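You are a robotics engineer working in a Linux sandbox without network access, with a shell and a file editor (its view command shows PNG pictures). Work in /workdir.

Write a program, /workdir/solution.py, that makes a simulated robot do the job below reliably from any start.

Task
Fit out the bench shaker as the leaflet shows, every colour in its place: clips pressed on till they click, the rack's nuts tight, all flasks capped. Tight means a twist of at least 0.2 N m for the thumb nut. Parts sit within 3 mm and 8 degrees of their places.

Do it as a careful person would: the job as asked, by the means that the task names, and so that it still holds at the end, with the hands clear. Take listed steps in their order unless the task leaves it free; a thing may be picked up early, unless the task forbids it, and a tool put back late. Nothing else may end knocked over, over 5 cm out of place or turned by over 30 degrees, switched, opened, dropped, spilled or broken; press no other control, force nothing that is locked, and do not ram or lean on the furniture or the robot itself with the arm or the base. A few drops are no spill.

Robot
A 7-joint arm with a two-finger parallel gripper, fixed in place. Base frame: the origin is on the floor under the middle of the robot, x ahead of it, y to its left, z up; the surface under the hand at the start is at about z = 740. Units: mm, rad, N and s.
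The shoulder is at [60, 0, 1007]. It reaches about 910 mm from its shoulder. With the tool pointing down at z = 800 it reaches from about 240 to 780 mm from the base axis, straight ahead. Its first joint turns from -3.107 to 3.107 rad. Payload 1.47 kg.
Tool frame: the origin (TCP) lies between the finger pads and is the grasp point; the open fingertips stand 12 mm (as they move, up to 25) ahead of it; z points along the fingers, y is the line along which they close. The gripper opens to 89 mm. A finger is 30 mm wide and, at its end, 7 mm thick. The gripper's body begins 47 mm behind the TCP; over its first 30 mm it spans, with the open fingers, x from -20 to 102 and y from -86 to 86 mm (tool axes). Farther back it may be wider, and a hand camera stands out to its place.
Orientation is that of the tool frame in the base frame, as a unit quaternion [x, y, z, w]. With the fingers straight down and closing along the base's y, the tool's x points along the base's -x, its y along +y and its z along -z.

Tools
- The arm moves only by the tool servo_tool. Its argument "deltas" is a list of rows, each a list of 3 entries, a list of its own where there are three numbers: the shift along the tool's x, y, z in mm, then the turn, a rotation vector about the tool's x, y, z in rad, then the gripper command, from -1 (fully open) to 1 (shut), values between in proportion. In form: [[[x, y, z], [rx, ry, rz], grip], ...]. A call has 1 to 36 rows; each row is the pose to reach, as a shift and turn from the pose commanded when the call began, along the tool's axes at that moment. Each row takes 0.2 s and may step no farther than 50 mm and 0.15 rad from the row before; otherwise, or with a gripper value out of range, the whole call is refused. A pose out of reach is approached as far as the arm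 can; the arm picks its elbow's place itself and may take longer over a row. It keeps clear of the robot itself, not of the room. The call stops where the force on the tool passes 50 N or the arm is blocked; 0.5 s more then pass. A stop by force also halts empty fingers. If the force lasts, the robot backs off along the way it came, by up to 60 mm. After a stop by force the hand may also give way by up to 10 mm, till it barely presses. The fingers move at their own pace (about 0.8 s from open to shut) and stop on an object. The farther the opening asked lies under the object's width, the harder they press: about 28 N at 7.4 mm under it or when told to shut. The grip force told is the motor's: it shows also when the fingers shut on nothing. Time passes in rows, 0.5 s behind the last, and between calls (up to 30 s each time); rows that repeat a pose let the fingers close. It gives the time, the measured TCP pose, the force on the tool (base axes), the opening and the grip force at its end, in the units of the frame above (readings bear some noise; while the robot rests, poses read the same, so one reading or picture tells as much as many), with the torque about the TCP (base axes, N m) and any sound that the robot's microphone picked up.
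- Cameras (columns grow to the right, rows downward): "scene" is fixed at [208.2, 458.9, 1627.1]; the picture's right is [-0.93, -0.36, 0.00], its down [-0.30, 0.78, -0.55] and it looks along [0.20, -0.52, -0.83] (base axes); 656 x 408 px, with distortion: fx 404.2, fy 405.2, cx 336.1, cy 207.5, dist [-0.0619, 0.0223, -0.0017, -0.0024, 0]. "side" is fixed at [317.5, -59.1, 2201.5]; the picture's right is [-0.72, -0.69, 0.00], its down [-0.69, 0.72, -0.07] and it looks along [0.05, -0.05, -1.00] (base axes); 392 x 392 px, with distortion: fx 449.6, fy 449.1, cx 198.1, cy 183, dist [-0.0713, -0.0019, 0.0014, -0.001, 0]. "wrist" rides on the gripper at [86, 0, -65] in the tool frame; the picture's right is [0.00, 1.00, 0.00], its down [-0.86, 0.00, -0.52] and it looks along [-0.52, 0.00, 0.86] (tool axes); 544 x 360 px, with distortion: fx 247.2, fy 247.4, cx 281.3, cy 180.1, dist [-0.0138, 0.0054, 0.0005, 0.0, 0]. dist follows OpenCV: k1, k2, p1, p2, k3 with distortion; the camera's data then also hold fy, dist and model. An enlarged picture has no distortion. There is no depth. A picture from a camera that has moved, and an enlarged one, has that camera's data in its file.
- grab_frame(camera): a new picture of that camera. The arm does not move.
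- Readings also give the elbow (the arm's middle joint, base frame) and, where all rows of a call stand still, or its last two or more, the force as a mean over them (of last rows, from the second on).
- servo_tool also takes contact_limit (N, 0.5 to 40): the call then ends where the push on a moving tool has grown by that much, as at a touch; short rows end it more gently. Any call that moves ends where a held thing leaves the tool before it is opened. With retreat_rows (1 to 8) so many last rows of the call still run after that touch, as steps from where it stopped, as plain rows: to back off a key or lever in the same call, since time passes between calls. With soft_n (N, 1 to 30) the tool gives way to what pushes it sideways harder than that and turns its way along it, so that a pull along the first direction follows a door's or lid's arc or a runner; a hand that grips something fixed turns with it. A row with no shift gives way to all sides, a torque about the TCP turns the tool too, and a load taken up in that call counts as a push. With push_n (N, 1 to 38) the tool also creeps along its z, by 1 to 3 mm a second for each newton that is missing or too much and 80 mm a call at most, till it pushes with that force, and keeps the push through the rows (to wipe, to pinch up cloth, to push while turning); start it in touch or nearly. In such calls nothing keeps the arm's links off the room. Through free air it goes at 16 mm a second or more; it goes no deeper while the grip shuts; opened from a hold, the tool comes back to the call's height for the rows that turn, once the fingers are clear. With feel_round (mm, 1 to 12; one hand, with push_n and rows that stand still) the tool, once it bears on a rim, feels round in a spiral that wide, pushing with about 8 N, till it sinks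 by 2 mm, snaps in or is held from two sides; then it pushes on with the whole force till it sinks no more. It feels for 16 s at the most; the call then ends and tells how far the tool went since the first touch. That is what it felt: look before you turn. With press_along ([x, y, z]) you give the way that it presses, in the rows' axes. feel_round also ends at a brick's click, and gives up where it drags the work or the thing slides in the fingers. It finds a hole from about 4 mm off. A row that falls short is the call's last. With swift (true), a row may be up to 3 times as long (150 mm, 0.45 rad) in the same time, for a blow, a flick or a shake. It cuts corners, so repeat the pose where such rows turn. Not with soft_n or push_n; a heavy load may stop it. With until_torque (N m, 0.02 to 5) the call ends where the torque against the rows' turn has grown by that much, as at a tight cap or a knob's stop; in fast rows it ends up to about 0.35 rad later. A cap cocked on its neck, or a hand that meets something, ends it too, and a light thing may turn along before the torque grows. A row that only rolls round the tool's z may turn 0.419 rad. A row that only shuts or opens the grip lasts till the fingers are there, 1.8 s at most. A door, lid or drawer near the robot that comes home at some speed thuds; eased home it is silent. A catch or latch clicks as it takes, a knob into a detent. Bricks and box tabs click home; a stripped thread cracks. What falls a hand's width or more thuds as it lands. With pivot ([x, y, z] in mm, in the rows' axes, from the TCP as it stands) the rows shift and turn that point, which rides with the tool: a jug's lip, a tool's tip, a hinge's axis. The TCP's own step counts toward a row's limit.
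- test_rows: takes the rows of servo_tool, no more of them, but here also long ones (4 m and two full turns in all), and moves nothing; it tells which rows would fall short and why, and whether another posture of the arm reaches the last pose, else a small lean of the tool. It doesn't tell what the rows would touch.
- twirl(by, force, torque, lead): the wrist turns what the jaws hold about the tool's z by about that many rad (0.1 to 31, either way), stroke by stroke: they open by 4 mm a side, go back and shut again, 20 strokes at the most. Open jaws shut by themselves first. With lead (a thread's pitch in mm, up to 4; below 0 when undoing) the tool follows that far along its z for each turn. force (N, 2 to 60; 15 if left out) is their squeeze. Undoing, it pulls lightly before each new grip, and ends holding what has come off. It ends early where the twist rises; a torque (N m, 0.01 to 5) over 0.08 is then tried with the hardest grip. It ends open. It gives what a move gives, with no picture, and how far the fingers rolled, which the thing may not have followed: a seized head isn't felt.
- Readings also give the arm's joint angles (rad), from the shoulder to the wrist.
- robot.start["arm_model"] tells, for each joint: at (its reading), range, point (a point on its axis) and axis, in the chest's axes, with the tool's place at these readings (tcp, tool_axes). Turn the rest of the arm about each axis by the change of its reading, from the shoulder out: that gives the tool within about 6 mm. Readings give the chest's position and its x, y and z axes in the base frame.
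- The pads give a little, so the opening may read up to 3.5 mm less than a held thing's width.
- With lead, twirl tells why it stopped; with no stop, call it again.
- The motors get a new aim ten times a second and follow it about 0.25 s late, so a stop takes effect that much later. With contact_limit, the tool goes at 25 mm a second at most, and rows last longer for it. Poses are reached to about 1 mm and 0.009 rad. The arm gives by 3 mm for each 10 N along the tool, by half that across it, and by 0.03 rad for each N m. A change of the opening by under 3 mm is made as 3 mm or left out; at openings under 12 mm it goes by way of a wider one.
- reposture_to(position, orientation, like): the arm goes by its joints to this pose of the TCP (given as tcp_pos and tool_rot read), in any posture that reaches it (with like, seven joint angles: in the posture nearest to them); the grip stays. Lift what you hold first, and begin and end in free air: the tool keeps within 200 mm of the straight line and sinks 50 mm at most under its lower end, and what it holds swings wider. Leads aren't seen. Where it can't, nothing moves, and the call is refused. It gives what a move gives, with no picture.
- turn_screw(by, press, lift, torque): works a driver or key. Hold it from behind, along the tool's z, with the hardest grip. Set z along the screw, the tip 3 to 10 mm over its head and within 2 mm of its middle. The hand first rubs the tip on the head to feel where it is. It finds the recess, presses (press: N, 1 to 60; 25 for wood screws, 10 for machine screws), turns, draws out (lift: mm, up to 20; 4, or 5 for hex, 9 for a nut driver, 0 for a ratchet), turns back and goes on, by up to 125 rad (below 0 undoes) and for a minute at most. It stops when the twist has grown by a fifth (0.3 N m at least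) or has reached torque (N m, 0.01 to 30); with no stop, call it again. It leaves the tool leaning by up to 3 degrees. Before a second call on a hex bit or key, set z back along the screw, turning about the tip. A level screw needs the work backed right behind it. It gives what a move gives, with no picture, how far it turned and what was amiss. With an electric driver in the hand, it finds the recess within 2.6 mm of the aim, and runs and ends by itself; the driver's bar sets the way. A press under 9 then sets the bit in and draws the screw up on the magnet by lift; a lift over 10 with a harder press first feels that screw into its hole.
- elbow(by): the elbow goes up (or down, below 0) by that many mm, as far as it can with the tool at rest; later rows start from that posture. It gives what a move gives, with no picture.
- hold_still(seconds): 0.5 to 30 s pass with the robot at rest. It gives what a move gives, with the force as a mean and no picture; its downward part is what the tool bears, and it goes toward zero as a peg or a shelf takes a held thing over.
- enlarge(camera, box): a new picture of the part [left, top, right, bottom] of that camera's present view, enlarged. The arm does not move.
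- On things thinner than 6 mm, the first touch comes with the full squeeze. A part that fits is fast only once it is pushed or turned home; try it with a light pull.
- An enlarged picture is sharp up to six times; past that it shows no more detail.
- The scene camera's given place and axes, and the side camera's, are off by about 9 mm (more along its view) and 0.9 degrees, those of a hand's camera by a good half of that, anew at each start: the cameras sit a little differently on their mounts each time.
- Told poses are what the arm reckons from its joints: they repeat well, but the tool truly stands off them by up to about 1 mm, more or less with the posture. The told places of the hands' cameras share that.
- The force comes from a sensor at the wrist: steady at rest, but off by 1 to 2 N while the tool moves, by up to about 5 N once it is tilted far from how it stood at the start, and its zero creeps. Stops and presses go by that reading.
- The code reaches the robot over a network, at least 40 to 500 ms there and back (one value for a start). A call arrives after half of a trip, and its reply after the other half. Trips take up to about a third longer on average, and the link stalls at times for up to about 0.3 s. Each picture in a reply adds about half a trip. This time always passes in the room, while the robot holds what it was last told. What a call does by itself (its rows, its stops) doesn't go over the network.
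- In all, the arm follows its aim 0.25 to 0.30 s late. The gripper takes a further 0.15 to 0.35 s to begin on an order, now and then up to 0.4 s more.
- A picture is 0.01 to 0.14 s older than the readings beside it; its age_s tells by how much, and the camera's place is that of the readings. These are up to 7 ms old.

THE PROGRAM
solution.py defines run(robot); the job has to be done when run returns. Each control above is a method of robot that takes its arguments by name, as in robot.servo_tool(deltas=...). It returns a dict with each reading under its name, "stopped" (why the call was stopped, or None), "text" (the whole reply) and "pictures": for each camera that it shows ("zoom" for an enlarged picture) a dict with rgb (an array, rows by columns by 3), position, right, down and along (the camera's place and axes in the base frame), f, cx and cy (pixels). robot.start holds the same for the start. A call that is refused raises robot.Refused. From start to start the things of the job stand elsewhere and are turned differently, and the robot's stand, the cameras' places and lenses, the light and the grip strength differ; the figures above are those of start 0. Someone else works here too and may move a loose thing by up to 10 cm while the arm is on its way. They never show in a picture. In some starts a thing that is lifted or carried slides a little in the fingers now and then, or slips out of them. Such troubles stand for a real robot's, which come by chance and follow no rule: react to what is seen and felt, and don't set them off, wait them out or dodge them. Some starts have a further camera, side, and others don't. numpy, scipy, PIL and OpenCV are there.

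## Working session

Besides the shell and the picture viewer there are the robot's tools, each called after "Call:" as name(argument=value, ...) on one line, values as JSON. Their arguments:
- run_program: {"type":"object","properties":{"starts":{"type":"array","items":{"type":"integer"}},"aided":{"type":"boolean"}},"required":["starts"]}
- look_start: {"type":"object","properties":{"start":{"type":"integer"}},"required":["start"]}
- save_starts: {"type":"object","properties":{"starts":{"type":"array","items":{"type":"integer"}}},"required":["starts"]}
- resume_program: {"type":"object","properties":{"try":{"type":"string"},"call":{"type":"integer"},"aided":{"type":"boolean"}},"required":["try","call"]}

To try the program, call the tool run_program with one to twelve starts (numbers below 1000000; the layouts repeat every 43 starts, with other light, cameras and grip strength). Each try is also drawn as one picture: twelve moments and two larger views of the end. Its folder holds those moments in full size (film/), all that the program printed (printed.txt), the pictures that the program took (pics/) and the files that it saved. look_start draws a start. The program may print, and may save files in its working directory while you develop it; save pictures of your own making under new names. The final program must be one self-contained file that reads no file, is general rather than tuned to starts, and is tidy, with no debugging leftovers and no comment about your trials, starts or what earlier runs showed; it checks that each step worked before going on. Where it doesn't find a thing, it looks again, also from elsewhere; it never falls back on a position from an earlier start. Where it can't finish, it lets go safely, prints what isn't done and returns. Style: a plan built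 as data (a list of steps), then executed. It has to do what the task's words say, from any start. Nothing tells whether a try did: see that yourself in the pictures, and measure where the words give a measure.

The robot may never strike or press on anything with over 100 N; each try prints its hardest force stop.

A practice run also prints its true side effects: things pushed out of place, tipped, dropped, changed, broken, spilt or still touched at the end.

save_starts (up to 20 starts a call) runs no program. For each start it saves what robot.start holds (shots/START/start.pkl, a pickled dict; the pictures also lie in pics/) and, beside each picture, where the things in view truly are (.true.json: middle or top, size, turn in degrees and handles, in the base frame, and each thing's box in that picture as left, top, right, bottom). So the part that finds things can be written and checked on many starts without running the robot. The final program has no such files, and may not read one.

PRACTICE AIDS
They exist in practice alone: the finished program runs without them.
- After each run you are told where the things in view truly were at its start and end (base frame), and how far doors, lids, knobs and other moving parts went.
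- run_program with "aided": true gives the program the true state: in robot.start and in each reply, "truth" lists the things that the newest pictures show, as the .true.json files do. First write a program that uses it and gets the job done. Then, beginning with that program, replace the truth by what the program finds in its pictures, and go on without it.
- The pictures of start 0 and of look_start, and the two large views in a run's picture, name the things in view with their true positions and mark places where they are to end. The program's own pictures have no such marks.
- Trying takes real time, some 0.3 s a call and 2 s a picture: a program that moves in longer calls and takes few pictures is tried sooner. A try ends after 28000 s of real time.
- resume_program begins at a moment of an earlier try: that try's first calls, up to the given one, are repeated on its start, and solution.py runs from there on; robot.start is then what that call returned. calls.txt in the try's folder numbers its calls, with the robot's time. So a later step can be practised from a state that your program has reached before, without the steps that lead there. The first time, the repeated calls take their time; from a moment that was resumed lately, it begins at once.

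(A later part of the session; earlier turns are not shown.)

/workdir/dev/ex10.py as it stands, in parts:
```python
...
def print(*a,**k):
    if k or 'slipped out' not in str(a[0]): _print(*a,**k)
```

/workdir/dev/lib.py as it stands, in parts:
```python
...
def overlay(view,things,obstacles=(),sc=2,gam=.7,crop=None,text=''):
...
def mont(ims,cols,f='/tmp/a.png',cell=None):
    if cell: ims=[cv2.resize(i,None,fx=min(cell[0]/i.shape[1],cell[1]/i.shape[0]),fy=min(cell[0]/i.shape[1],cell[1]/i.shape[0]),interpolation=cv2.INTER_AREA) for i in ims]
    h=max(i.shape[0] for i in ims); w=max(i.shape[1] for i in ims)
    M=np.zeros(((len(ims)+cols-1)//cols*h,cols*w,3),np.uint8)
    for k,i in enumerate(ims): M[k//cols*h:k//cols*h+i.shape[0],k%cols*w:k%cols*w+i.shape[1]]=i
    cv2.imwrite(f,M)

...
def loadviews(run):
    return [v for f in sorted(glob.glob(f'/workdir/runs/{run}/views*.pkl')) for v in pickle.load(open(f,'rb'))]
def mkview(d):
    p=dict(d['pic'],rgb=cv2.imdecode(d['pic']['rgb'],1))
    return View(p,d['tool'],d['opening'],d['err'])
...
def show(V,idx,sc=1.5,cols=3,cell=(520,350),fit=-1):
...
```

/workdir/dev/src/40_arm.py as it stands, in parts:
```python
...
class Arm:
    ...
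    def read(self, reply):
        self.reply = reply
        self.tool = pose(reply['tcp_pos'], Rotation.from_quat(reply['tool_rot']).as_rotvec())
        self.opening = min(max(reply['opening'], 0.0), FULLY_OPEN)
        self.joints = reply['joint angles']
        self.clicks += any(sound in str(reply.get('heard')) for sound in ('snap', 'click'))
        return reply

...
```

```bash
cd /workdir && cat dev/lib.py dev/ex10.py dev/ex9.py dev/part.sh dev/drops.py; cat /tmp/t7.py; ls runs | tail -20
```

```text
import os; os.environ["OPENBLAS_NUM_THREADS"]="1"
import glob,pickle,sys,numpy as np,cv2,time
np.set_printoptions(suppress=True,linewidth=200,precision=3)
exec(''.join(open(f).read() for f in sorted(glob.glob('/workdir/dev/src/*.py'))),globals())
TOLD=pose((86.4,-.58,-64.4)); TOLD[:3,:3]=np.array([[0,1,0],[-.8564,0,-.5163],[-.5163,0,.8564]]).T
def oldview(p,err=np.eye(4),opening=88.8):
    p=dict(p)
    if p.get('dist') is not None:
        K=np.array([[p['f'],0,p['cx']],[0,p['fy'],p['cy']],[0,0,1]]); K2=K.copy(); K2[1,1]=p['f']
        m=cv2.initUndistortRectifyMap(K,np.array(p['dist']),None,K2,p['rgb'].shape[1::-1],cv2.CV_32FC1)
        p['rgb']=cv2.remap(p['rgb'],*m,cv2.INTER_CUBIC,None,cv2.BORDER_REPLICATE)
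    v=View(p,np.eye(4),p.get('opening',opening),np.eye(4)); v.tool=v.camera@inv(TOLD); v.hand=(v.tool,v.hand[1]); v.camera=v.camera@err; v.tag=p.get('tag','')
    return v
def overlay(view,things,obstacles=(),sc=2,gam=.7,crop=None,text=''):
    im=(255*(view.rgb[:,:,::-1].clip(0,255)/255)**gam).astype(np.uint8)
    im=cv2.resize(im,None,fx=sc,fy=sc,interpolation=cv2.INTER_CUBIC)
    allp=[]
    for t in things:
        e=visible_edges(t,view,[o for o in obstacles if o[0] is not t.pose])
        if not len(e): continue
        px=(view.project(carry(t.pose,e))+.5)*sc-.5; allp.append(px.reshape(-1,2))
        for q in px[:,2]: cv2.circle(im,tuple((q*16).round().astype(int).tolist()),14,(0,0,255) if t.shape.name not in('cap','flask') else (255,0,255),-1,cv2.LINE_AA,4)
    if crop and allp:
        a=np.concatenate(allp); lo=(a.min(0)-crop).clip(0).astype(int); hi=(a.max(0)+crop).astype(int); im=im[lo[1]:hi[1],lo[0]:hi[0]]
    if view.camera[2,1]>0: im=im[::-1,::-1]
    im=im.copy(); cv2.putText(im,text,(3,14),0,.5,(0,255,255),1)
    return im
def mont(ims,cols,f='/tmp/a.png',cell=None):
    if cell: ims=[cv2.resize(i,None,fx=min(cell[0]/i.shape[1],cell[1]/i.shape[0]),fy=min(cell[0]/i.shape[1],cell[1]/i.shape[0]),interpolation=cv2.INTER_AREA) for i in ims]
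    h=max(i.shape[0] for i in ims); w=max(i.shape[1] for i in ims)
    M=np.zeros(((len(ims)+cols-1)//cols*h,cols*w,3),np.uint8)
    for k,i in enumerate(ims): M[k//cols*h:k//cols*h+i.shape[0],k%cols*w:k%cols*w+i.shape[1]]=i
    cv2.imwrite(f,M)

SHAPES={s.name:s for s in (SHAKER,RACK,NUT,CLIP,TUBE,FLASK,CAP,DRAWING,TRAY,CUP,PEG)}
def note(*a): print(*a)
def truth_off(p): return ''
def truth_of(p): return ''
def loadviews(run):
    return [v for f in sorted(glob.glob(f'/workdir/runs/{run}/views*.pkl')) for v in pickle.load(open(f,'rb'))]
def mkview(d):
    p=dict(d['pic'],rgb=cv2.imdecode(d['pic']['rgb'],1))
    return View(p,d['tool'],d['opening'],d['err'])
def mkthings(d):
    T=[Thing(SHAPES[n],p,c) for n,c,p,_,_ in d['things']]
    for t,x in zip(T,d['things']):
        if x[4]: T[0].riders.append(t)
    return T
def mkfitter(d):
    f=Fitter.__new__(Fitter); b=Bench.__new__(Bench); a=Arm.__new__(Arm)
    a.shoulder=np.array([60,0,1007.]); a.tool=d['tool']; a.opening=d['opening']; a.mount=TOLD; a.mount_error=d['err']
    az=np.arctan2(a.tool[1,3],a.tool[0,3]-60); a.joints=[0]*6+[np.pi-(yaw_of(a.tool)-az)%(2*np.pi)]; a.out_of_reach=[]; a.can_follow=lambda p: True
    T=mkthings(d); b.arm=a; b.shaker,b.drawing,b.parts=T[0],T[1],[t for t in T if t.shape in HANDLING]; b.trays=[t for t in T if t.shape is TRAY]; b.holders=[t for t in T if t.shape in (CUP,PEG)]; b.top=Thing(BENCH,T[0].pose@shift(z=-BENCH_DEPTH)); b.vain_hunts=[]; b.dark_grey=d.get('grey',np.array([75.,73,70])); b.berths=[(s.shape,T[0].pose@s.seat) for s in make_plan(TUBE_COLOURS,FLASK_COLOURS) if s.action=='mount']+[(TUBE if t.shape is CUP else NUT,t.pose) for t in b.holders]; b.hold=d['hold']; b.load=next((t for t,x in zip(T,d['things']) if x[3]),None)
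    f.bench,f.arm=b,a
    return f
def show(V,idx,sc=1.5,cols=3,cell=(520,350),fit=-1):
    ims=[]
    for i in idx:
        d=V[i]; v=mkview(d); T=mkthings(d); th=[]; tx=f"{i} {d['by']}"
        if d['fits'] and fit is not None:
            n,c,p,q,r=d['fits'][fit]; t=Thing(SHAPES[n],p,c); t.riders=[Thing(SHAPES[a],b) for a,b in r]; th=[t]; tx+=f' q{q:.2f}'
            obs=[o.body for o in T if not any(o.shape is x.shape and norm(o.at-x.at)<12 for x in [t,*t.riders])]
        ims.append(overlay(v,th,obs if th else [],sc=sc,text=tx))
    mont(ims,cols,cell=cell)

# lets go of parts at random moments of the carry, to exercise the recovery
DROPS={RACK:.4,NUT:.6,CLIP:.3,TUBE:.5,FLASK:.5,CAP:.5}
_bring=Bench.bring
def bring(self,goal):
    rng=STATE.setdefault('rng',np.random.default_rng(int(abs(self.shaker.at.sum())*1e4)))
    a=self.arm; key=str(self.load); n=STATE.setdefault('drops',{})
    if n.get(key,0)<(1 if self.load.colour or self.load.shape is RACK else 2) and rng.random()<DROPS[self.load.shape]:
        poses=self.low_way(goal,12); k=int(rng.uniform(.1,1)*len(poses))
        if a.follow(poses[:k+1],contact_limit=5):
            n[key]=n.get(key,0)+1; note('DROP',key,k,len(poses),(inv(self.shaker.pose)@a.tool@self.hold)[:3,3])
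            a.grip(self.held_width+8); a.follow([above(a.tool,15),above(a.tool,30)]); a.grip(0); self.hold=inv(a.tool)@above(a.tool,-30)@self.hold
        self.check_load()
    _bring(self,goal)
Bench.bring=bring
_hunt=Bench.hunt
def hunt(self,shape,colour,near):
    r=_hunt(self,shape,colour,near)
    if r is None: raise RuntimeError(f'NOT FOUND {colour} {shape.name}')
    return r
Bench.hunt=hunt
_print=print
def print(*a,**k):
    if k or 'slipped out' not in str(a[0]): _print(*a,**k)

def _run(robot):
    f=Fitter(robot); b=f.bench; a=f.arm
    a.grip_command=1.0; a.go(above(a.tool,120)); a.grip(FULLY_OPEN)
    b.shaker=b.find_shaker(); b.calibrate_camera(); plan=make_plan(*b.read_leaflet())
    b.berths=[(s.shape,f.seat_of(s)) for s in plan if s.action=='mount']
    r=Thing(RACK,f.seat_of(plan[0])); b.parts.append(r); f.attach(r,plan[0])
    b.inspect(NUT,'',np.array([597.,-293,831]))
#!/bin/bash
# part.sh run first last : log lines between two call numbers
awk -v a=$2 -v b=$3 '{n=$2; sub(/#/,"",n); if(n+0>=a && n+0<=b) print}' /workdir/runs/$1/log.txt | sed -E 's/array//g; s/ +/ /g; s/: the force on the tool changed by as much( a)?//; s/servo_tool//; s/contact_limit/cl/; s/None F None op None//; s/\(1 is at the shoulder\)//; s/row ([0-9]+)(, [0-9]+)+/row \1../' | cut -c1-${4:-190}
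import sys,re,glob
for f in sorted(glob.glob(f'/workdir/runs/{sys.argv[1]}*/log.txt')):
    print('==',f.split('/')[-2]); cur=None; out=[]; last=''
    for l in open(f):
        m=re.match(r'\[(\d+) #(\d+) v(-?\d+)\] +(.*)',l)
        if not m: continue
        t=re.sub(r' +',' ',re.sub(r'(\d)\.\d*',r'\1',m[4]) if not m[4].startswith('found') else m[4])
        if t.startswith('====='):
            if t!=last and cur: print(cur[:int(sys.argv[2]) if len(sys.argv)>2 else 260]); cur=None
            last=t
        elif t.startswith('DROP'): cur=(cur or '')+f'v{m[3]} '+re.sub(r' \d+ \d+ \[ ?',' [',t[5:])
        elif cur and t.startswith('found'): q=re.search(r' (0\.\d+) .*?tilt (\d+)(.*tilt (\d+))?',t); cur+=f' >q{q[1]} t{q[2]}'+(f'/{q[4]}' if q[4] and abs(int(q[4])-int(q[2]))>3 else '')
        elif cur and t.startswith('move'): q=re.search(r'cost (\d+) lean (-?\d+).*tilt (\d+)',t); cur+=f' m{q[1]},{q[2]}'+(f'>{q[3]}' if q[3]!='0' else '')
        elif cur and t.startswith('TROUBLE') and 'slipped' not in t:
            x=' !'+t[8:].replace('the ','')[:24]
            if not cur.endswith(x): cur+=f' #{m[2]}'+x
        elif cur and t.startswith('touched'): cur+=' T'
    if cur: print(cur[:260])
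exec(open('/workdir/dev/lib.py').read())
# offline: plan every pick and low way of a recorded layout
run=sys.argv[1]
V=loadviews(run); first=next(i for i,v in enumerate(V) if v['by'].startswith('sight')); f=mkfitter(V[first]); b=f.bench; a=f.arm
parts=b.parts; b.parts=[]
sv=[mkview(v) for v in V[:first] if v['by'].startswith('survey')][:6]
for side,views in ((-1,sv[:3]),(1,sv[3:])): b.find_tray(carry(b.shaker.pose,(-60,side*315,-TRAY_DEPTH)),views)
for p in parts: b.add(p)
ims=[]
for step in make_plan(TUBE_COLOURS,FLASK_COLOURS):
    if step.action!='mount': continue
    t0=time.time(); part=f.loose_part(step); seat=f.seat_of(step); m=Chooser(b,part).choose(seat); t1=time.time()
    a.tool=m.start.tool; a.opening=m.grasp.width; b.load=part; b.hold=inv(m.grasp.holding)
    goal=above(m.place@m.grasp.holding,HANDLING[part.shape].entry+12)
    W=b.low_way(goal,12); t2=time.time(); S=Solids(b.obstacles(part))
    cl=[S.distance(carry(w,np.vstack([carry(b.hold,part.shape.skin),*hand_skin(round(a.opening))]))) for w in W]
    P=np.array([carry(inv(b.shaker.pose)@w@b.hold,(0,0,0)) for w in W]); st=norm(np.diff(P,axis=0),axis=1)
    print('    t',round(t1-t0,1),round(t2-t1,1),'rows',len(W),'len',round(st.sum()),'maxstep',st.max().round(1),'minclear',round(min(cl[10:-3]),1),'zmax',P[:,2].max().round())
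    rel=b.relief(part); s=np.arange(-450,450,2.); X,Y=np.meshgrid(-np.arange(-150,260,2.),-s,indexing='ij'); H=rel.heights[rel.cells(carry(b.shaker.pose,np.stack([X,Y,0*X],-1)))]
    im=cv2.cvtColor(((H-735)*1.35).clip(0,255).astype(np.uint8),cv2.COLOR_GRAY2BGR)
    for p in P: cv2.circle(im,(int((450-p[1])/2),int((150-p[0])/2)),1,tuple(map(int,cv2.applyColorMap(np.uint8([[np.clip((p[2]+70)*1.4,0,255)]]),cv2.COLORMAP_JET)[0,0])),-1)
    ims.append(im)
    part.move(seat); b.shaker.riders.append(part); b.load=None; a.tool=above(goal,30); a.opening=40
mont(ims,4)
018_start47
018_start5
018_start50
018_start51
018_start52
018_start54
018_start55
018_start56
018_start57
018_start59
018_start60
019_start15
020_start45
020_start47
020_start51
020_start52
020_start55
020_start57
020_start59
020_start60
```

```bash
cd /workdir && python3 dev/drops.py 020 230
```

```text
== 020_start45
v22 nut [22 171 10] >q0.69 t0 m19,15
v41 nut [14 157 17] >q0.68 t100 m24,-80 m35,-80>80 >q0.64 t80 m13,75
v73 clip [-46 -149 21] >q0.82 t0 m0,-0
v112 pink tube [7 79 12] >q0.84 t1 m2,-0
v136 orange tube [-123 263 -27] >q0.75 t0 m1,-0
v166 green flask [20 -151 17] >q0.84 t0 m0,-0
v181 blue flask [-34 -148 40] >q0.62 t95 m29,-100
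v196 blue cap [-0 56 69 ] >q0.87 t180 m91,175>105 >q0.79 t90 m25,100 #865 !blue cap does not go dow m25,100>90 >q0.67 t89 m14,85 m14,-85 m14,-85 m14,-85 m16,-65 m17,-65 m17,60 m18,-35 m18,-35 m19,-35 #902 !hand finds no way to mov
v252 green cap [21 -245 -47] >q0.87 t0 m1,-0
v267 yellow cap [-54 222 -49] >q0.86 t0 m1,-0
== 020_start47
v18 rack [34 8 34] >q0.88 t6 m1,-0
v33 nut [-6 -51 18] >q0.73 t1 m0,-0v43 nut [0 -80 18] >q0.76 t0 m0,-0
v67 clip [-53 -177 13] >q0.86 t0 m16,-0
v107 black tube [-116 322 -30] >q0.73 t1 m0,-0
v124 pink tube [-24 274 -36 ] >q0.71 t1 m1,-0
v141 purple tube [22 151 11] >q0.75 t0 m1,-0
v161 white tube [19 216 -43] >q0.74 t0 m1,-0
v176 red flask [-26 -304 -54] >q0.88 t0 m0,-0
v191 yellow flask [-42 -28 41] >q0.74 t78 m10,75
v226 yellow cap [-16 206 -12] >q0.82 t90 #930 !hand finds no way to mov
== 020_start51
v31 nut [-0 243 -34] >q0.62 t155 m46,145>105 >q0.7 t80 m11,-80 T
v55 clip [-27 86 20] >q0.82 t0 m0,-0
v119 white tube [22 144 12] >q0.8 t0 m1,-0 T
v134 red flask [8 -353 -54] >q0.89 t0 m0,-0
v149 yellow flask [-39 15 42] >q0.64 t93 m65,145>102 >q0.65 t101 m16,100
v178 blue flask [-131 -320 -54] >q0.87 t0 m0,-0
v193 blue cap [-66 214 -27] >q0.78 t0 m6,-0
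v208 green cap [6 -211 -14] >q0.92 t0 m5,5
v223 yellow cap [26 146 36] >q0.9 t0 m1,-0 T
v238 red cap [-21 117 99] >q0.78 t90 #1006 !hand finds no way to mov
== 020_start52
v24 nut [-8 72 17] >q0.7 t0 m0,-0
v50 clip [-52 -208 -7] >q0.86 t0 m18,-0
v68 clip [-43 -148 21] >q0.85 t0 m0,-0 T
v98 black tube [0 82 13] >q0.61 t1 m0,-0
v113 pink tube [14 207 -43] >q0.57 t88 #487 !hand finds no way to mov
v167 green cap [-19 -58 100] >q0.78 t92/88 m16,90 #732 !green cap does not go do m29,89>90 >q0.82 t90 m17,-45
v197 yellow cap [-32 49 100] >q0.73 t90 #819 !hand finds no way to mov
== 020_start55
v31 nut [2 222 -33] >q0.65 t0 m0,-0v41 nut [50 94 34] >q0.64 t89 m15,-80
v100 purple tube [13 119 12] >q0.8 t0 m1,-0 T
v127 red flask [-36 -211 1] >q0.83 t0 m0,-0
v149 green flask [21 -164 16] >q0.62 t99 m24,95 #656 !green flask does not go  m31,97>20 m31,97>20 m31,97>20 >q0.85 t0 m0,-0 T
v192 blue cap [4 48 72] >q0.8 t0 m11,10
v207 green cap [-30 -55 107] >q0.67 t90 #838 !hand finds no way to mov
v224 red cap [-74 247 -52] >q0.87 t0 m1,-0
== 020_start57
v31 nut [0 190 -6] >q0.61 t47 m24,75
v70 clip [-49 -175 16]
== 020_start59
v24 nut [-5 -71 18] >q0.69 t0 m0,-0v34 nut [49 -94 32] >q0.75 t25 m3,-0
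v97 pink tube [38 -21 51] >q0.78 t82 m45,-80 m51,-85 T T #460 !pink tube does not go do m26,-68 T >q0.54 t89 #510 !hand finds no way to mov
v136 purple tube [39 289 -20] >q0.72 t1 m0,-0
v151 orange tube [9 90 12] >q0.86 t1 m1,-0
v183 green flask [-21 -57 41 ] >q0.62 t101 m42,85
v198 blue flask [-146 -353 -55] >q0.83 t0 m0,-0
v220 green cap [-2 -83 84] >q0.81 t0 m16,-0
v257 yellow cap [33 226 -22] >q0.77 t90 m28,100 m28,100
== 020_start60
v17 rack [-48 376 -1] >q0.79 t0 m17,-15 #119 !rack does not go down in m11,-15 >q0.71 t90/95 m70,25>40 #160 !rack is not where it was m62,10>40 #165 !rack is not where it was m57,-0>40 #170 !rack is not where it was m56,-0>40 >q0.
v85 yellow flask [12 -105 40] >q0.89 t0 m0,-0
v107 blue flask [-21 -213 -11] >q0.88 t0 m0,-0
v122 blue cap [17 214 -12] >q0.76 t0 m15,-0
v142 yellow cap [-6 83 57] >q0.9 t0 m23,-0
v157 red cap [-133 229 -52] >q0.84 t0 m1,-0
```

```bash
cd /workdir && cat > /tmp/s1.py <<'E'
exec(open('/workdir/dev/lib.py').read())
ims=[]
for run,idx in (('020_start47',[231,229]),('020_start51',[243,241]),('020_start55',[212,210]),('020_start59',[130,128]),('020_start57',[75])):
    V=loadviews(run)
    for i in idx: ims.append(overlay(mkview(V[i]),[],sc=1,text=f'{run} {i} {V[i]["by"]}'))
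mont(ims,3,cell=(520,350))
E
python3 /tmp/s1.py
```

```text
(no output)
```

View /tmp/a.png

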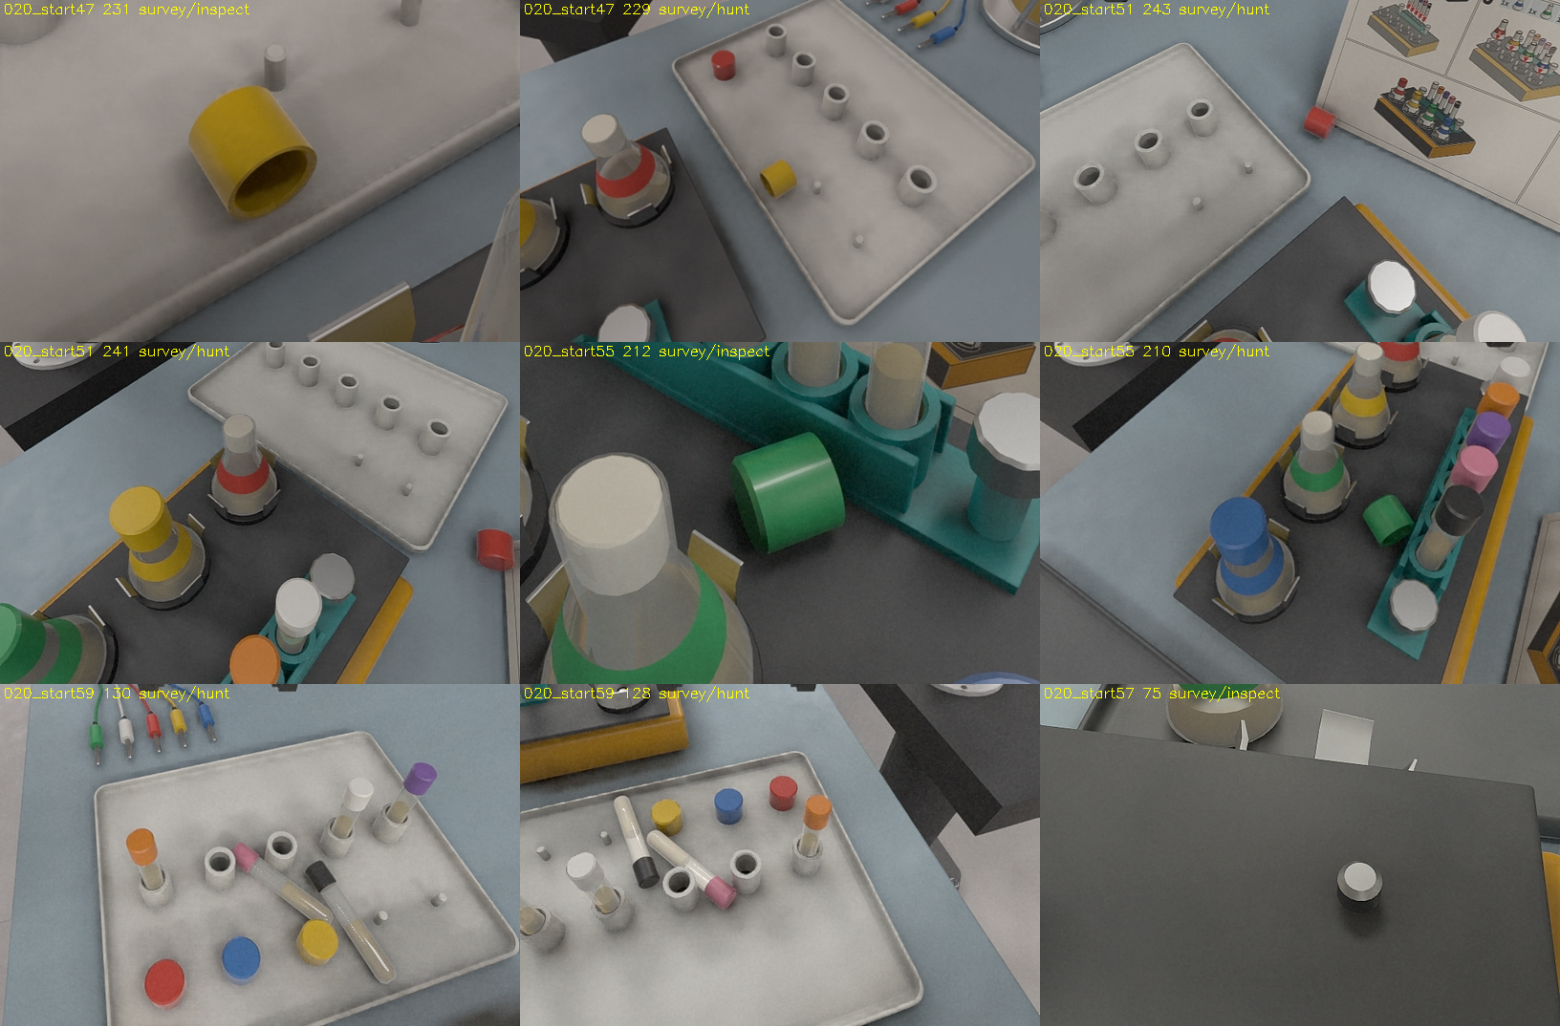

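```bash
cd /workdir && dev/part.sh 020_start45 815 905 170 | grep -v "fallen\|hollow\|shaker q" | awk 'NR<=75'
```

```text
[2340 #815 v207] load blue cap q 0.53 0.6 (([ 0. , -0. , -0.3]), ([ 0. , -0.1, -0. ])) (([-1.2, -0. , 1. ]), ([-0. , 1.7, -0. ]))
[2340 #815 v207] off [ 8.75 3.95 -2.84]
[2345 #817 v207] down [ 0.17 0.73 -1.55] [0.5, 0.3, 4.6] [-0.1, 0.15, 0.0]
[2379 #832 v211] found blue cap 0.79 [196.19 743.64 758.82] tilt 90 true-est [0.8, 0.4, -0.8] tilt 90
[2379 #832 v211] move blue cap cost 25.4 lean 100.0 gcost 4 from [159. -0. 10. -0.] to [218. 0. 100. 0.] place [ -42. -117. 66.5] tilt 0.0
[2399 #838 v212] hover blue cap q 0.7 off [-0. -0.19 0.27] true-est [0.5, 0.2, -0.8] tilt 90
[2404 #841 v213] low blue cap q 0.65 off [0.02 0.05 0.14] tool off [-0.54 -0.03 -0.33]
[2406 #842 v213] grip 28.5 28.0 [0.9, 0.3, 1.2]
[2435 #848 v214] load blue cap q 0.69 0.69 (([ 0.1, -0. , 0.3]), ([ 0. , 0.1, -0. ])) (([ 0.1, -0. , 0.3]), ([ 0. , 0.1, -0. ]))
[2435 #849 v215] off [-0.28 -0.45 35.33]
[2440 #851 v215]  {'cl': 8.0} stopped in row 11: the arm was blocked (hand on something ou [521.3, 331.8, 904.4] F [0.3, 1.0, 0.8] op 28.5 ['the wrist leant on something,
[2441 #852 v215] down [ 6.06 -3.69 21.81] [0.4, 0.9, 1.2] [-0.17, 0.14, 0.02]
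[2443 #854 v216] load blue cap q 0.68 0.68 (([-0., -0., 0.]), ([ 0., 0., -0.])) (([-0., -0., 0.]), ([ 0., 0., -0.]))
[2443 #855 v217] off [ 0.08 0.92 33.68]
[2447 #857 v217]  {'cl': 8.0} stopped in row 11: the arm was blocked (hand on something ou [518.7, 332.7, 904.7] F [0.2, 0.2, 2.8] op 28.5 ['the wrist leant on something,
[2448 #858 v217] down [ 3.97 -2.03 22.45] [0.4, 0.8, 1.4] [-0.18, 0.14, 0.02]
[2450 #860 v218] load blue cap q 0.69 0.69 (([-0., 0., 0.]), ([ 0., -0., -0.])) (([-0., 0., 0.]), ([ 0., -0., -0.]))
[2450 #861 v219] off [ 0.66 0.05 31.99]
[2454 #863 v219]  {'cl': 8.0} stopped in row 9: the arm was blocked; the commanded pose is [515.1, 334.8, 902.6] F [0.5, 0.6, 1.1] op 28.5 ['the wrist leant on something,
[2455 #864 v219] down [-0.04 -0.89 20.4 ] [0.4, 0.7, 1.0] [-0.17, 0.14, 0.01]
[2457 #865 v219] TROUBLE the blue cap does not go down into its place
[2458 #866 v219] ASIDE blue cap [520.46 353.94 912.53]
[2458 #866 v219] move blue cap cost 25.6 lean 100.0 gcost 0.0 from [219. -0. 100. -0.] to [221. -0. 10. -0.] place [-142.21 -277.32 -55.33] tilt 90.0
[2502 #870 v220] load blue cap q 0.7 0.7 (([ 0.1, 0. , -0. ]), ([ 0. , 0.1, -0. ])) (([ 0.1, 0. , -0. ]), ([ 0. , 0.1, -0. ]))
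[2502 #870 v220] off [11.87 -0.37 -0.79]
[2507 #872 v220]  {'cl': 8.0} stopped in row 11 [564.5, 171.2, 776.7] F [0.5, 0.1, 1.7] op 28.5 []
[2508 #873 v220] down [0.63 0.09 0.7 ] [0.8, 0.2, 1.3] [-0.07, 0.16, 0.01]
[2522 #879 v221]  {} [564.1, 198.9, 915.5] F [0.8, 0.0, 0.9] op 41.6 ['out of reach, approached as far as the arm can: row 13 (row 13: joint 6 at its end ; short by 4.0 m
[2523 #880 v221]  {} [562.8, 198.7, 915.2] F [0.9, 0.4, 1.1] op 41.6 ['out of reach, approached as far as the arm can: row 3 (row 3: joint 6 at its end ; short by 2.0 mm 
[2524 #881 v221]  {} [561.4, 195.9, 915.1] F [1.0, 0.8, 1.4] op 41.6 ['out of reach, approached as far as the arm can: row 3 (row 3: joint 6 at its end ; short by 2.0 mm 
[2524 #881 v221] found blue cap 0.67 [572.34 176.87 757.59] tilt 89 true-est [3.7, -1.9, 0.4] tilt 90
[2527 #882 v221]  {} [560.2, 195.6, 924.7] F [0.7, 0.3, 0.8] op 41.6 ['out of reach, approached as far as the arm can: row 3 (row 3: joint 6 at its end ; short by 17.0 mm
[2527 #882 v221] ===== mount the blue cap
[2527 #882 v221] move blue cap cost 14.5 lean 85.0 gcost 2.0 from [40. -0. -4. 0.] to [219. 0. 85. 0.] place [ -42. -117. 66.5] tilt 0.0
[2527 #883 v221] test_rows {}  ['would fall short: row 2.. (row 2: joint 6 at its end ; short by 2.0 mm and 0.244 rad; another posture of the arm reaches the last pose)']
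[2527 #884 v221] test_rows {}  ['would fall short: row 3.. (row 3: joint 6 at its end ; short by 2.0 mm and 0.244 rad; another posture of the arm reaches the last pose)']
[2527 #884 v221] move blue cap cost 14.5 lean -85.0 gcost 2.0 from [220. 0. 4. 0.] to [ 39. -0. -85. 0.] place [ -42. -117. 66.5] tilt 0.0
[2527 #885 v221] test_rows {}  ['would fall short: row 9.. (row 9: joint 6 at its end ; short by 18.0 mm and 0.279 rad; another posture of the arm reaches the last pose)'
[2527 #886 v221] move blue cap cost 14.6 lean -85.0 gcost 2.0 from [220. 0. 4. 0.] to [ 69. -0. -85. 0.] place [ -42. -117. 66.5] tilt 0.0
[2527 #887 v221] test_rows {}  ['would fall short: row 8.. (row 8: joint 6 at its end ; short by 15.0 mm and 0.209 rad; another posture of the arm reaches the last pose)'
[2527 #888 v221] move blue cap cost 14.7 lean -85.0 gcost 2.0 from [220. 0. 4. 0.] to [ 99. -0. -85. 0.] place [ -42. -117. 66.5] tilt 0.0
[2527 #889 v221] test_rows {}  ['would fall short: row 15.. (row 15: joint 6 at its end ; short by 10.0 mm and 0.122 rad; another posture of the arm reaches the last pose
[2527 #890 v221] move blue cap cost 16.9 lean -65.0 gcost 4.0 from [220. 0. 24. 0.] to [ 54. -0. -65. 0.] place [ -42. -117. 66.5] tilt 0.0
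[2527 #891 v221] test_rows {}  ['would fall short: row 12.. (row 12: joint 6, 7 at its end ; short by 22.0 mm and 0.314 rad; another posture of the arm reaches the last p
[2527 #892 v221] move blue cap cost 17.0 lean -65.0 gcost 4.0 from [220. 0. 24. 0.] to [ 85. -0. -65. 0.] place [ -42. -117. 66.5] tilt 0.0
[2527 #893 v221] test_rows {}  ['would fall short: row 11.. (row 11: joint 6 at its end ; short by 11.0 mm and 0.14 rad; another posture of the arm reaches the last pose)
[2527 #894 v221] move blue cap cost 17.4 lean 60.0 gcost 4.0 from [ 40. -0. -29. 0.] to [219. 0. 60. 0.] place [ -42. -117. 66.5] tilt 0.0
[2527 #895 v221] test_rows {}  ['would fall short: row 2.. (row 2: joint 6 at its end ; short by 2.0 mm and 0.244 rad; another posture of the arm reaches the last pose)']
[2527 #896 v221] test_rows {}  ['would fall short: row 3.. (row 3: joint 6 at its end ; short by 2.0 mm and 0.244 rad; another posture of the arm reaches the last pose)']
[2527 #896 v221] move blue cap cost 18.8 lean -35.0 gcost 7.0 from [221. 0. 54. 0.] to [261. 0. -35. -0.] place [ -42. -117. 66.5] tilt 0.0
[2527 #897 v221] test_rows {}  ['would fall short: row 25.. (row 25: joint 6 at its end ; short by 14.0 mm and 0.105 rad; another posture of the arm reaches the last pose
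[2527 #898 v221] move blue cap cost 18.9 lean -35.0 gcost 7.0 from [221. 0. 54. 0.] to [291. 0. -35. -0.] place [ -42. -117. 66.5] tilt 0.0
[2527 #899 v221] test_rows {}  ['would fall short: row 14.. (row 14: joint 6 at its end ; short by 23.0 mm and 0.209 rad; another posture of the arm reaches the last pose
[2527 #900 v221] move blue cap cost 19.0 lean -35.0 gcost 7.0 from [221. 0. 54. 0.] to [ 54. -0. -35. 0.] place [ -42. -117. 66.5] tilt 0.0
[2527 #901 v221] test_rows {}  ['would fall short: row 14.. (row 14: joint 6, 7 at its end ; short by 14.0 mm and 0.192 rad; another posture of the arm reaches the last p
[2527 #902 v221] TROUBLE the hand finds no way to move the blue cap
[2590 #903 v221]  {} [558.5, 194.7, 935.6] F [1.1, 0.2, 1.0] op 41.6 ['out of reach, approached as far as the arm can: row 1 (row 1: joint 6 at its end ; short by 13.0 mm
[2590 #903 v221] ===== mount the blue cap
[2590 #903 v221] move blue cap cost 14.5 lean 85.0 gcost 2.0 from [40. -0. -4. 0.] to [219. 0. 85. 0.] place [ -42. -117. 66.5] tilt 0.0
[2590 #904 v221] test_rows {}  ['would fall short: row 2.. (row 2: joint 6 at its end ; short by 3.0 mm and 0.244 rad; another posture of the arm reaches the last pose)']
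[2590 #905 v221] test_rows {}  ['would fall short: row 3.. (row 3: joint 6 at its end ; short by 3.0 mm and 0.244 rad; another posture of the arm reaches the last pose)']
[2590 #905 v221] move blue cap cost 14.5 lean -85.0 gcost 2.0 from [220. 0. 4. 0.] to [ 39. -0. -85. 0.] place [ -42. -117. 66.5] tilt 0.0
```

```bash
cd /workdir && python3 - <<'E'
import pickle,glob,numpy as np
np.set_printoptions(suppress=True,precision=3,linewidth=200)
s=pickle.load(open(sorted(glob.glob('shots/*/start.pkl'))[0],'rb'))
for k,v in s['arm_model'].items(): print(k,np.array(v).tolist())
E
```

```text
at [-0.65973, -0.23527, 0.15027, 2.12092, 0.0356, 1.25367, 2.61572]
range [[-3.05433, 3.05433], [-2.02458, 2.05949], [-3.05433, 3.05433], [-0.05236, 3.15905], [-3.05433, 3.05433], [-1.65806, 3.10669], [-3.05433, 3.05433]]
point [[60.0, 0.0, 0.0], [60.0, 0.0, 0.0], [6.0, 41.9, 284.9], [50.7, 17.1, 297.0], [354.7, -155.6, 263.8], [354.7, -155.6, 263.8], [420.4, -193.7, 166.8]]
axis [[0.0, 0.0, 1.0], [0.6129, 0.7902, 0.0], [-0.1842, 0.1429, 0.9724], [0.4909, 0.8705, -0.0349], [0.8222, -0.4762, -0.3119], [0.5008, 0.8655, -0.0011], [-0.0006, -0.0009, -1.0]]
slides [False, False, False, False, False, False, False]
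tcp [420.3, -193.9, 17.0]
tool_axes [[-1.0, -0.0013, 0.0006], [-0.0013, 1.0, -0.0009], [-0.0006, -0.0009, -1.0]]
```

```bash
cd /workdir && grep -m1 "leant on" runs/020_start45/log.txt | cut -c1-500; dev/part.sh 020_start60 88 135 200 | grep -v "fallen\|hollow" | head -42; echo; dev/part.sh 020_start59 425 462 200 | grep -v "fallen\|hollow\|shaker q" | head -36
```

```text
[2440 #851 v215]     servo_tool {'contact_limit': 8.0} stopped in row 11: the arm was blocked (hand on something ou  [521.3, 331.8, 904.4] F [0.3, 1.0, 0.8] op 28.5 ['the wrist leant on something, up to 48 N']
[276 #92 v26] hover rack q 0.72 off [-0.55 0.45 0.28] true-est [-1.3, 0.3, -0.1] tilt 0
[282 #95 v27] low rack q 0.58 off [-1.05 -0.16 0.34] tool off [-0.8 -0.28 0.42]
[284 #96 v27] grip 34.3 27.6 [0.0, -0.6, 0.7]
[313 #102 v28] load rack q 0.15 0.22 (([0. , 0.1, 0.5]), ([ 0. , -0.1, 0.7])) (([-5.9, -0.4, -0.1]), ([ 0. , 14.2, 0.5]))
[313 #103 v29] shaker q 0.65 moved [ 0.09 -0.31 0.1 ] -0.07
[313 #103 v29] off [-0.06 -0.13 35.03]
[317 #105 v29]  {'cl': 8.0} stopped in row 5 [558.8, 448.0, 885.5] F [-1.1, -0.6, -0.4] op 33.5 []
[318 #106 v29] down [ 0.26 0.03 27.94] [-0.8, -0.4, -0.8] [0.01, -0.02, 0.03]
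[320 #108 v30] load rack q 0.17 0.23 (([-0.4, -0.2, 0.9]), ([ 0.1, -0.4, 0.4])) (([-6.1, 0. , -0.1]), ([ 0.2, 13.8, -0.1]))
[320 #109 v31] shaker q 0.64 moved [-0.15 0.17 0.06] 0.02
[320 #109 v31] off [-0.41 -0.63 35.36]
[324 #111 v31]  {'cl': 8.0} stopped in row 4 [559.0, 448.5, 885.7] F [-0.8, -0.7, -0.6] op 33.5 []
[326 #112 v31] down [ 0.35 0.41 27.98] [-0.7, -0.4, -0.6] [0.01, 0.02, 0.03]
[327 #114 v32] load rack q 0.17 0.23 (([ 0.2, -0.3, -0.4]), ([-0.1, 0. , 0.1])) (([-6.2, 0. , 0.3]), ([ 0.1, 13.8, -0.3]))
[327 #115 v33] shaker q 0.64 moved [-0.18 0.11 0.07] -0.02
[327 #115 v33] off [ 0.7 -0.32 34.68]
[332 #117 v33]  {'cl': 8.0} stopped in row 5 [558.3, 448.9, 885.8] F [-1.0, -0.8, -0.6] op 33.3 []
[333 #118 v33] down [-0.21 0.49 28. ] [-0.9, -0.6, -0.6] [0.01, -0.01, 0.0]
[334 #119 v33] TROUBLE the rack does not go down into its place
[336 #120 v33] ASIDE rack [575.92 431.56 846.85]
[336 #120 v33] move rack cost 11.9 lean -15.0 gcost 0.0 from [273. 0. -15. -0.] to [273. -0. -15. 0.] place [52.03 -0.24 -0.24] tilt 0.0
[339 #123 v34] load rack q 0.19 0.24 (([-0.2, -0.2, 0.3]), ([0. , 0.3, 0. ])) (([-6.2, -0.1, 0.3]), ([ 0.1, 13.9, 0.1]))
[339 #124 v35] shaker q 0.64 moved [0.27 0.08 0.04] 0.01
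[339 #124 v35] off [-0.62 -0.22 35.64]
[344 #126 v35]  {'cl': 8.0} stopped in row 5 [559.0, 447.5, 885.4] F [-1.2, -0.7, -0.5] op 33.3 []
[345 #127 v35] down [-0.02 -0.7 27.7 ] [-0.6, -0.2, -0.9] [-0.06, -0.11, 0.0]
[346 #129 v36] load rack q 0.2 0.25 (([ 0.1, -0.1, -0.3]), ([ 0. , -0.1, -0. ])) (([-6.2, -0.2, 0.5]), ([ 0.1, 13.8, 0.3]))
[346 #130 v37] shaker q 0.68 moved [-0.24 0.2 0.07] -0.01
[346 #130 v37] off [ 0.44 -0.12 34.9 ]
[351 #132 v37]  {'cl': 8.0} stopped in row 5 [558.4, 448.9, 885.7] F [-1.1, -0.4, -0.2] op 33.3 []
[352 #133 v37] down [-0.6 0.49 28.03] [-1.0, -0.3, -0.5] [-0.02, -0.02, 0.03]
[354 #135 v38] load rack q 0.18 0.22 (([ 0. , 0.1, -0.3]), ([-0.1, 0.4, -0.1])) (([-5.4, 0.6, -0.7]), ([-0. , 10. , -0.3]))

[1289 #426 v107]  {'cl': 5} stopped in row 2 [503.6, -64.9, 866.2] F [0.3, -0.1, 1.0] op 18.9 []
[1290 #427 v107] touched None [0.2, -0.2, 1.1]
[1305 #431 v108] load pink tube q 0.47 0.45 (([ 1.4, -0. , 2.4]), ([ 0. , -0.5, -0. ])) (([1.5, 0. , 4.3]), ([-0. , 13.6, -0. ]))
[1305 #432 v109] off [ 1.23 0.93 36.38]
[1307 #434 v110] load pink tube q 0.48 0.49 (([0. , 0. , 0.1]), ([-0. , 0.4, 0. ])) (([-2.6, 0.1, 3.4]), ([-0. , 7.8, -0. ]))
[1307 #435 v111] off [ 0.08 -0.01 32.96]
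[1313 #437 v111]  {'cl': 8.0} stopped in row 14 [611.4, -147.8, 932.7] F [0.2, 0.1, 0.7] op 18.5 []
[1314 #438 v111] down [-1.2 -0.22 10.2 ] [0.3, 0.5, 0.6] [-0.23, -0.03, -0.01]
[1316 #440 v112] load pink tube q 0.22 0.61 (([1.2, 0. , 1.8]), ([-0. , -0.7, 0. ])) (([ 7.2, 0.8, -1. ]), ([-0. , -6.3, 0. ]))
[1316 #441 v113] off [ 8.15 0.24 32.41]
[1319 #443 v114] load pink tube q 0.51 0.58 (([-0. , 0.3, -0.5]), ([-0. , -1.5, 0. ])) (([ 0.5, 0.3, -3.8]), ([ -0. , -12.6, 0. ]))
[1319 #444 v115] off [19.98 0.88 36.28]
[1321 #446 v116] load pink tube q 0.49 0.5 (([-0.2, 0.1, 2.6]), ([ 0., 2., -0.])) (([ 3.4, -0.2, 3.2]), ([ 0. , 12.6, 0. ]))
[1321 #447 v117] off [ 0. -0.25 32.18]
[1325 #449 v117]  {'cl': 8.0} stopped in row 4 [613.5, -142.9, 967.8] F [0.5, 0.3, 1.8] op 18.5 []
[1326 #450 v117] down [-0.08 -0.81 33.5 ] [0.4, 0.3, 2.1] [-0.21, -0.03, -0.01]
[1328 #452 v118] load pink tube q 0.42 0.44 (([-0.2, -0.4, -1. ]), ([ 0., -0., -0.])) (([-0.8, -0.4, -1.4]), ([ 0. , -3.5, -0. ]))
[1328 #453 v119] off [-1.04 0.56 39.49]
[1330 #455 v120] load pink tube q 0.41 0.43 (([ 0.3, 0.3, -0.5]), ([-0. , 0.1, 0. ])) (([ 4.9, -0.3, -3. ]), ([-0. , 7.1, -0. ]))
[1330 #456 v121] off [-0.27 -0.02 33.48]
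[1334 #458 v121]  {'cl': 8.0} stopped in row 4 [613.6, -141.2, 965.8] F [0.3, 0.0, 0.9] op 18.5 []
[1335 #459 v121] down [ 0.15 -0.26 31.74] [0.3, 0.1, 1.0] [-0.18, -0.02, 0.0]
[1336 #460 v121] TROUBLE the pink tube does not go down into its place
[1338 #461 v121] ASIDE pink tube [ 611.52 -126.94 858.48]
[1338 #461 v121] move pink tube cost 26.1 lean -68.0 gcost 0.0 from [104. -0. -68. 0.] to [108. -0. -68. 0.] place [-115.15 313.75 -69.59] tilt 0.0
```

```bash
cd /workdir && dev/part.sh 020_start60 80 91 200 | grep "move\|found"; cat > /tmp/s1.py <<'E'
exec(open('/workdir/dev/lib.py').read())
V=loadviews('020_start60'); W=loadviews('020_start59')
show([V[26],V[27],V[28],W[107],W[110],W[112]],range(6),fit=0)
E
python3 /tmp/s1.py
```

```text
[239 #87 v25] found rack 0.79 [248.01 619.7 759.79] tilt 0 true-est [-2.0, 0.3, 0.2] tilt 0
[239 #87 v25] move rack cost 17.1 lean -15.0 gcost 11.0 from [321. 26. -15. -3.] to [273. -0. -15. 0.] place [52. -0. 0.] tilt 0.0
```

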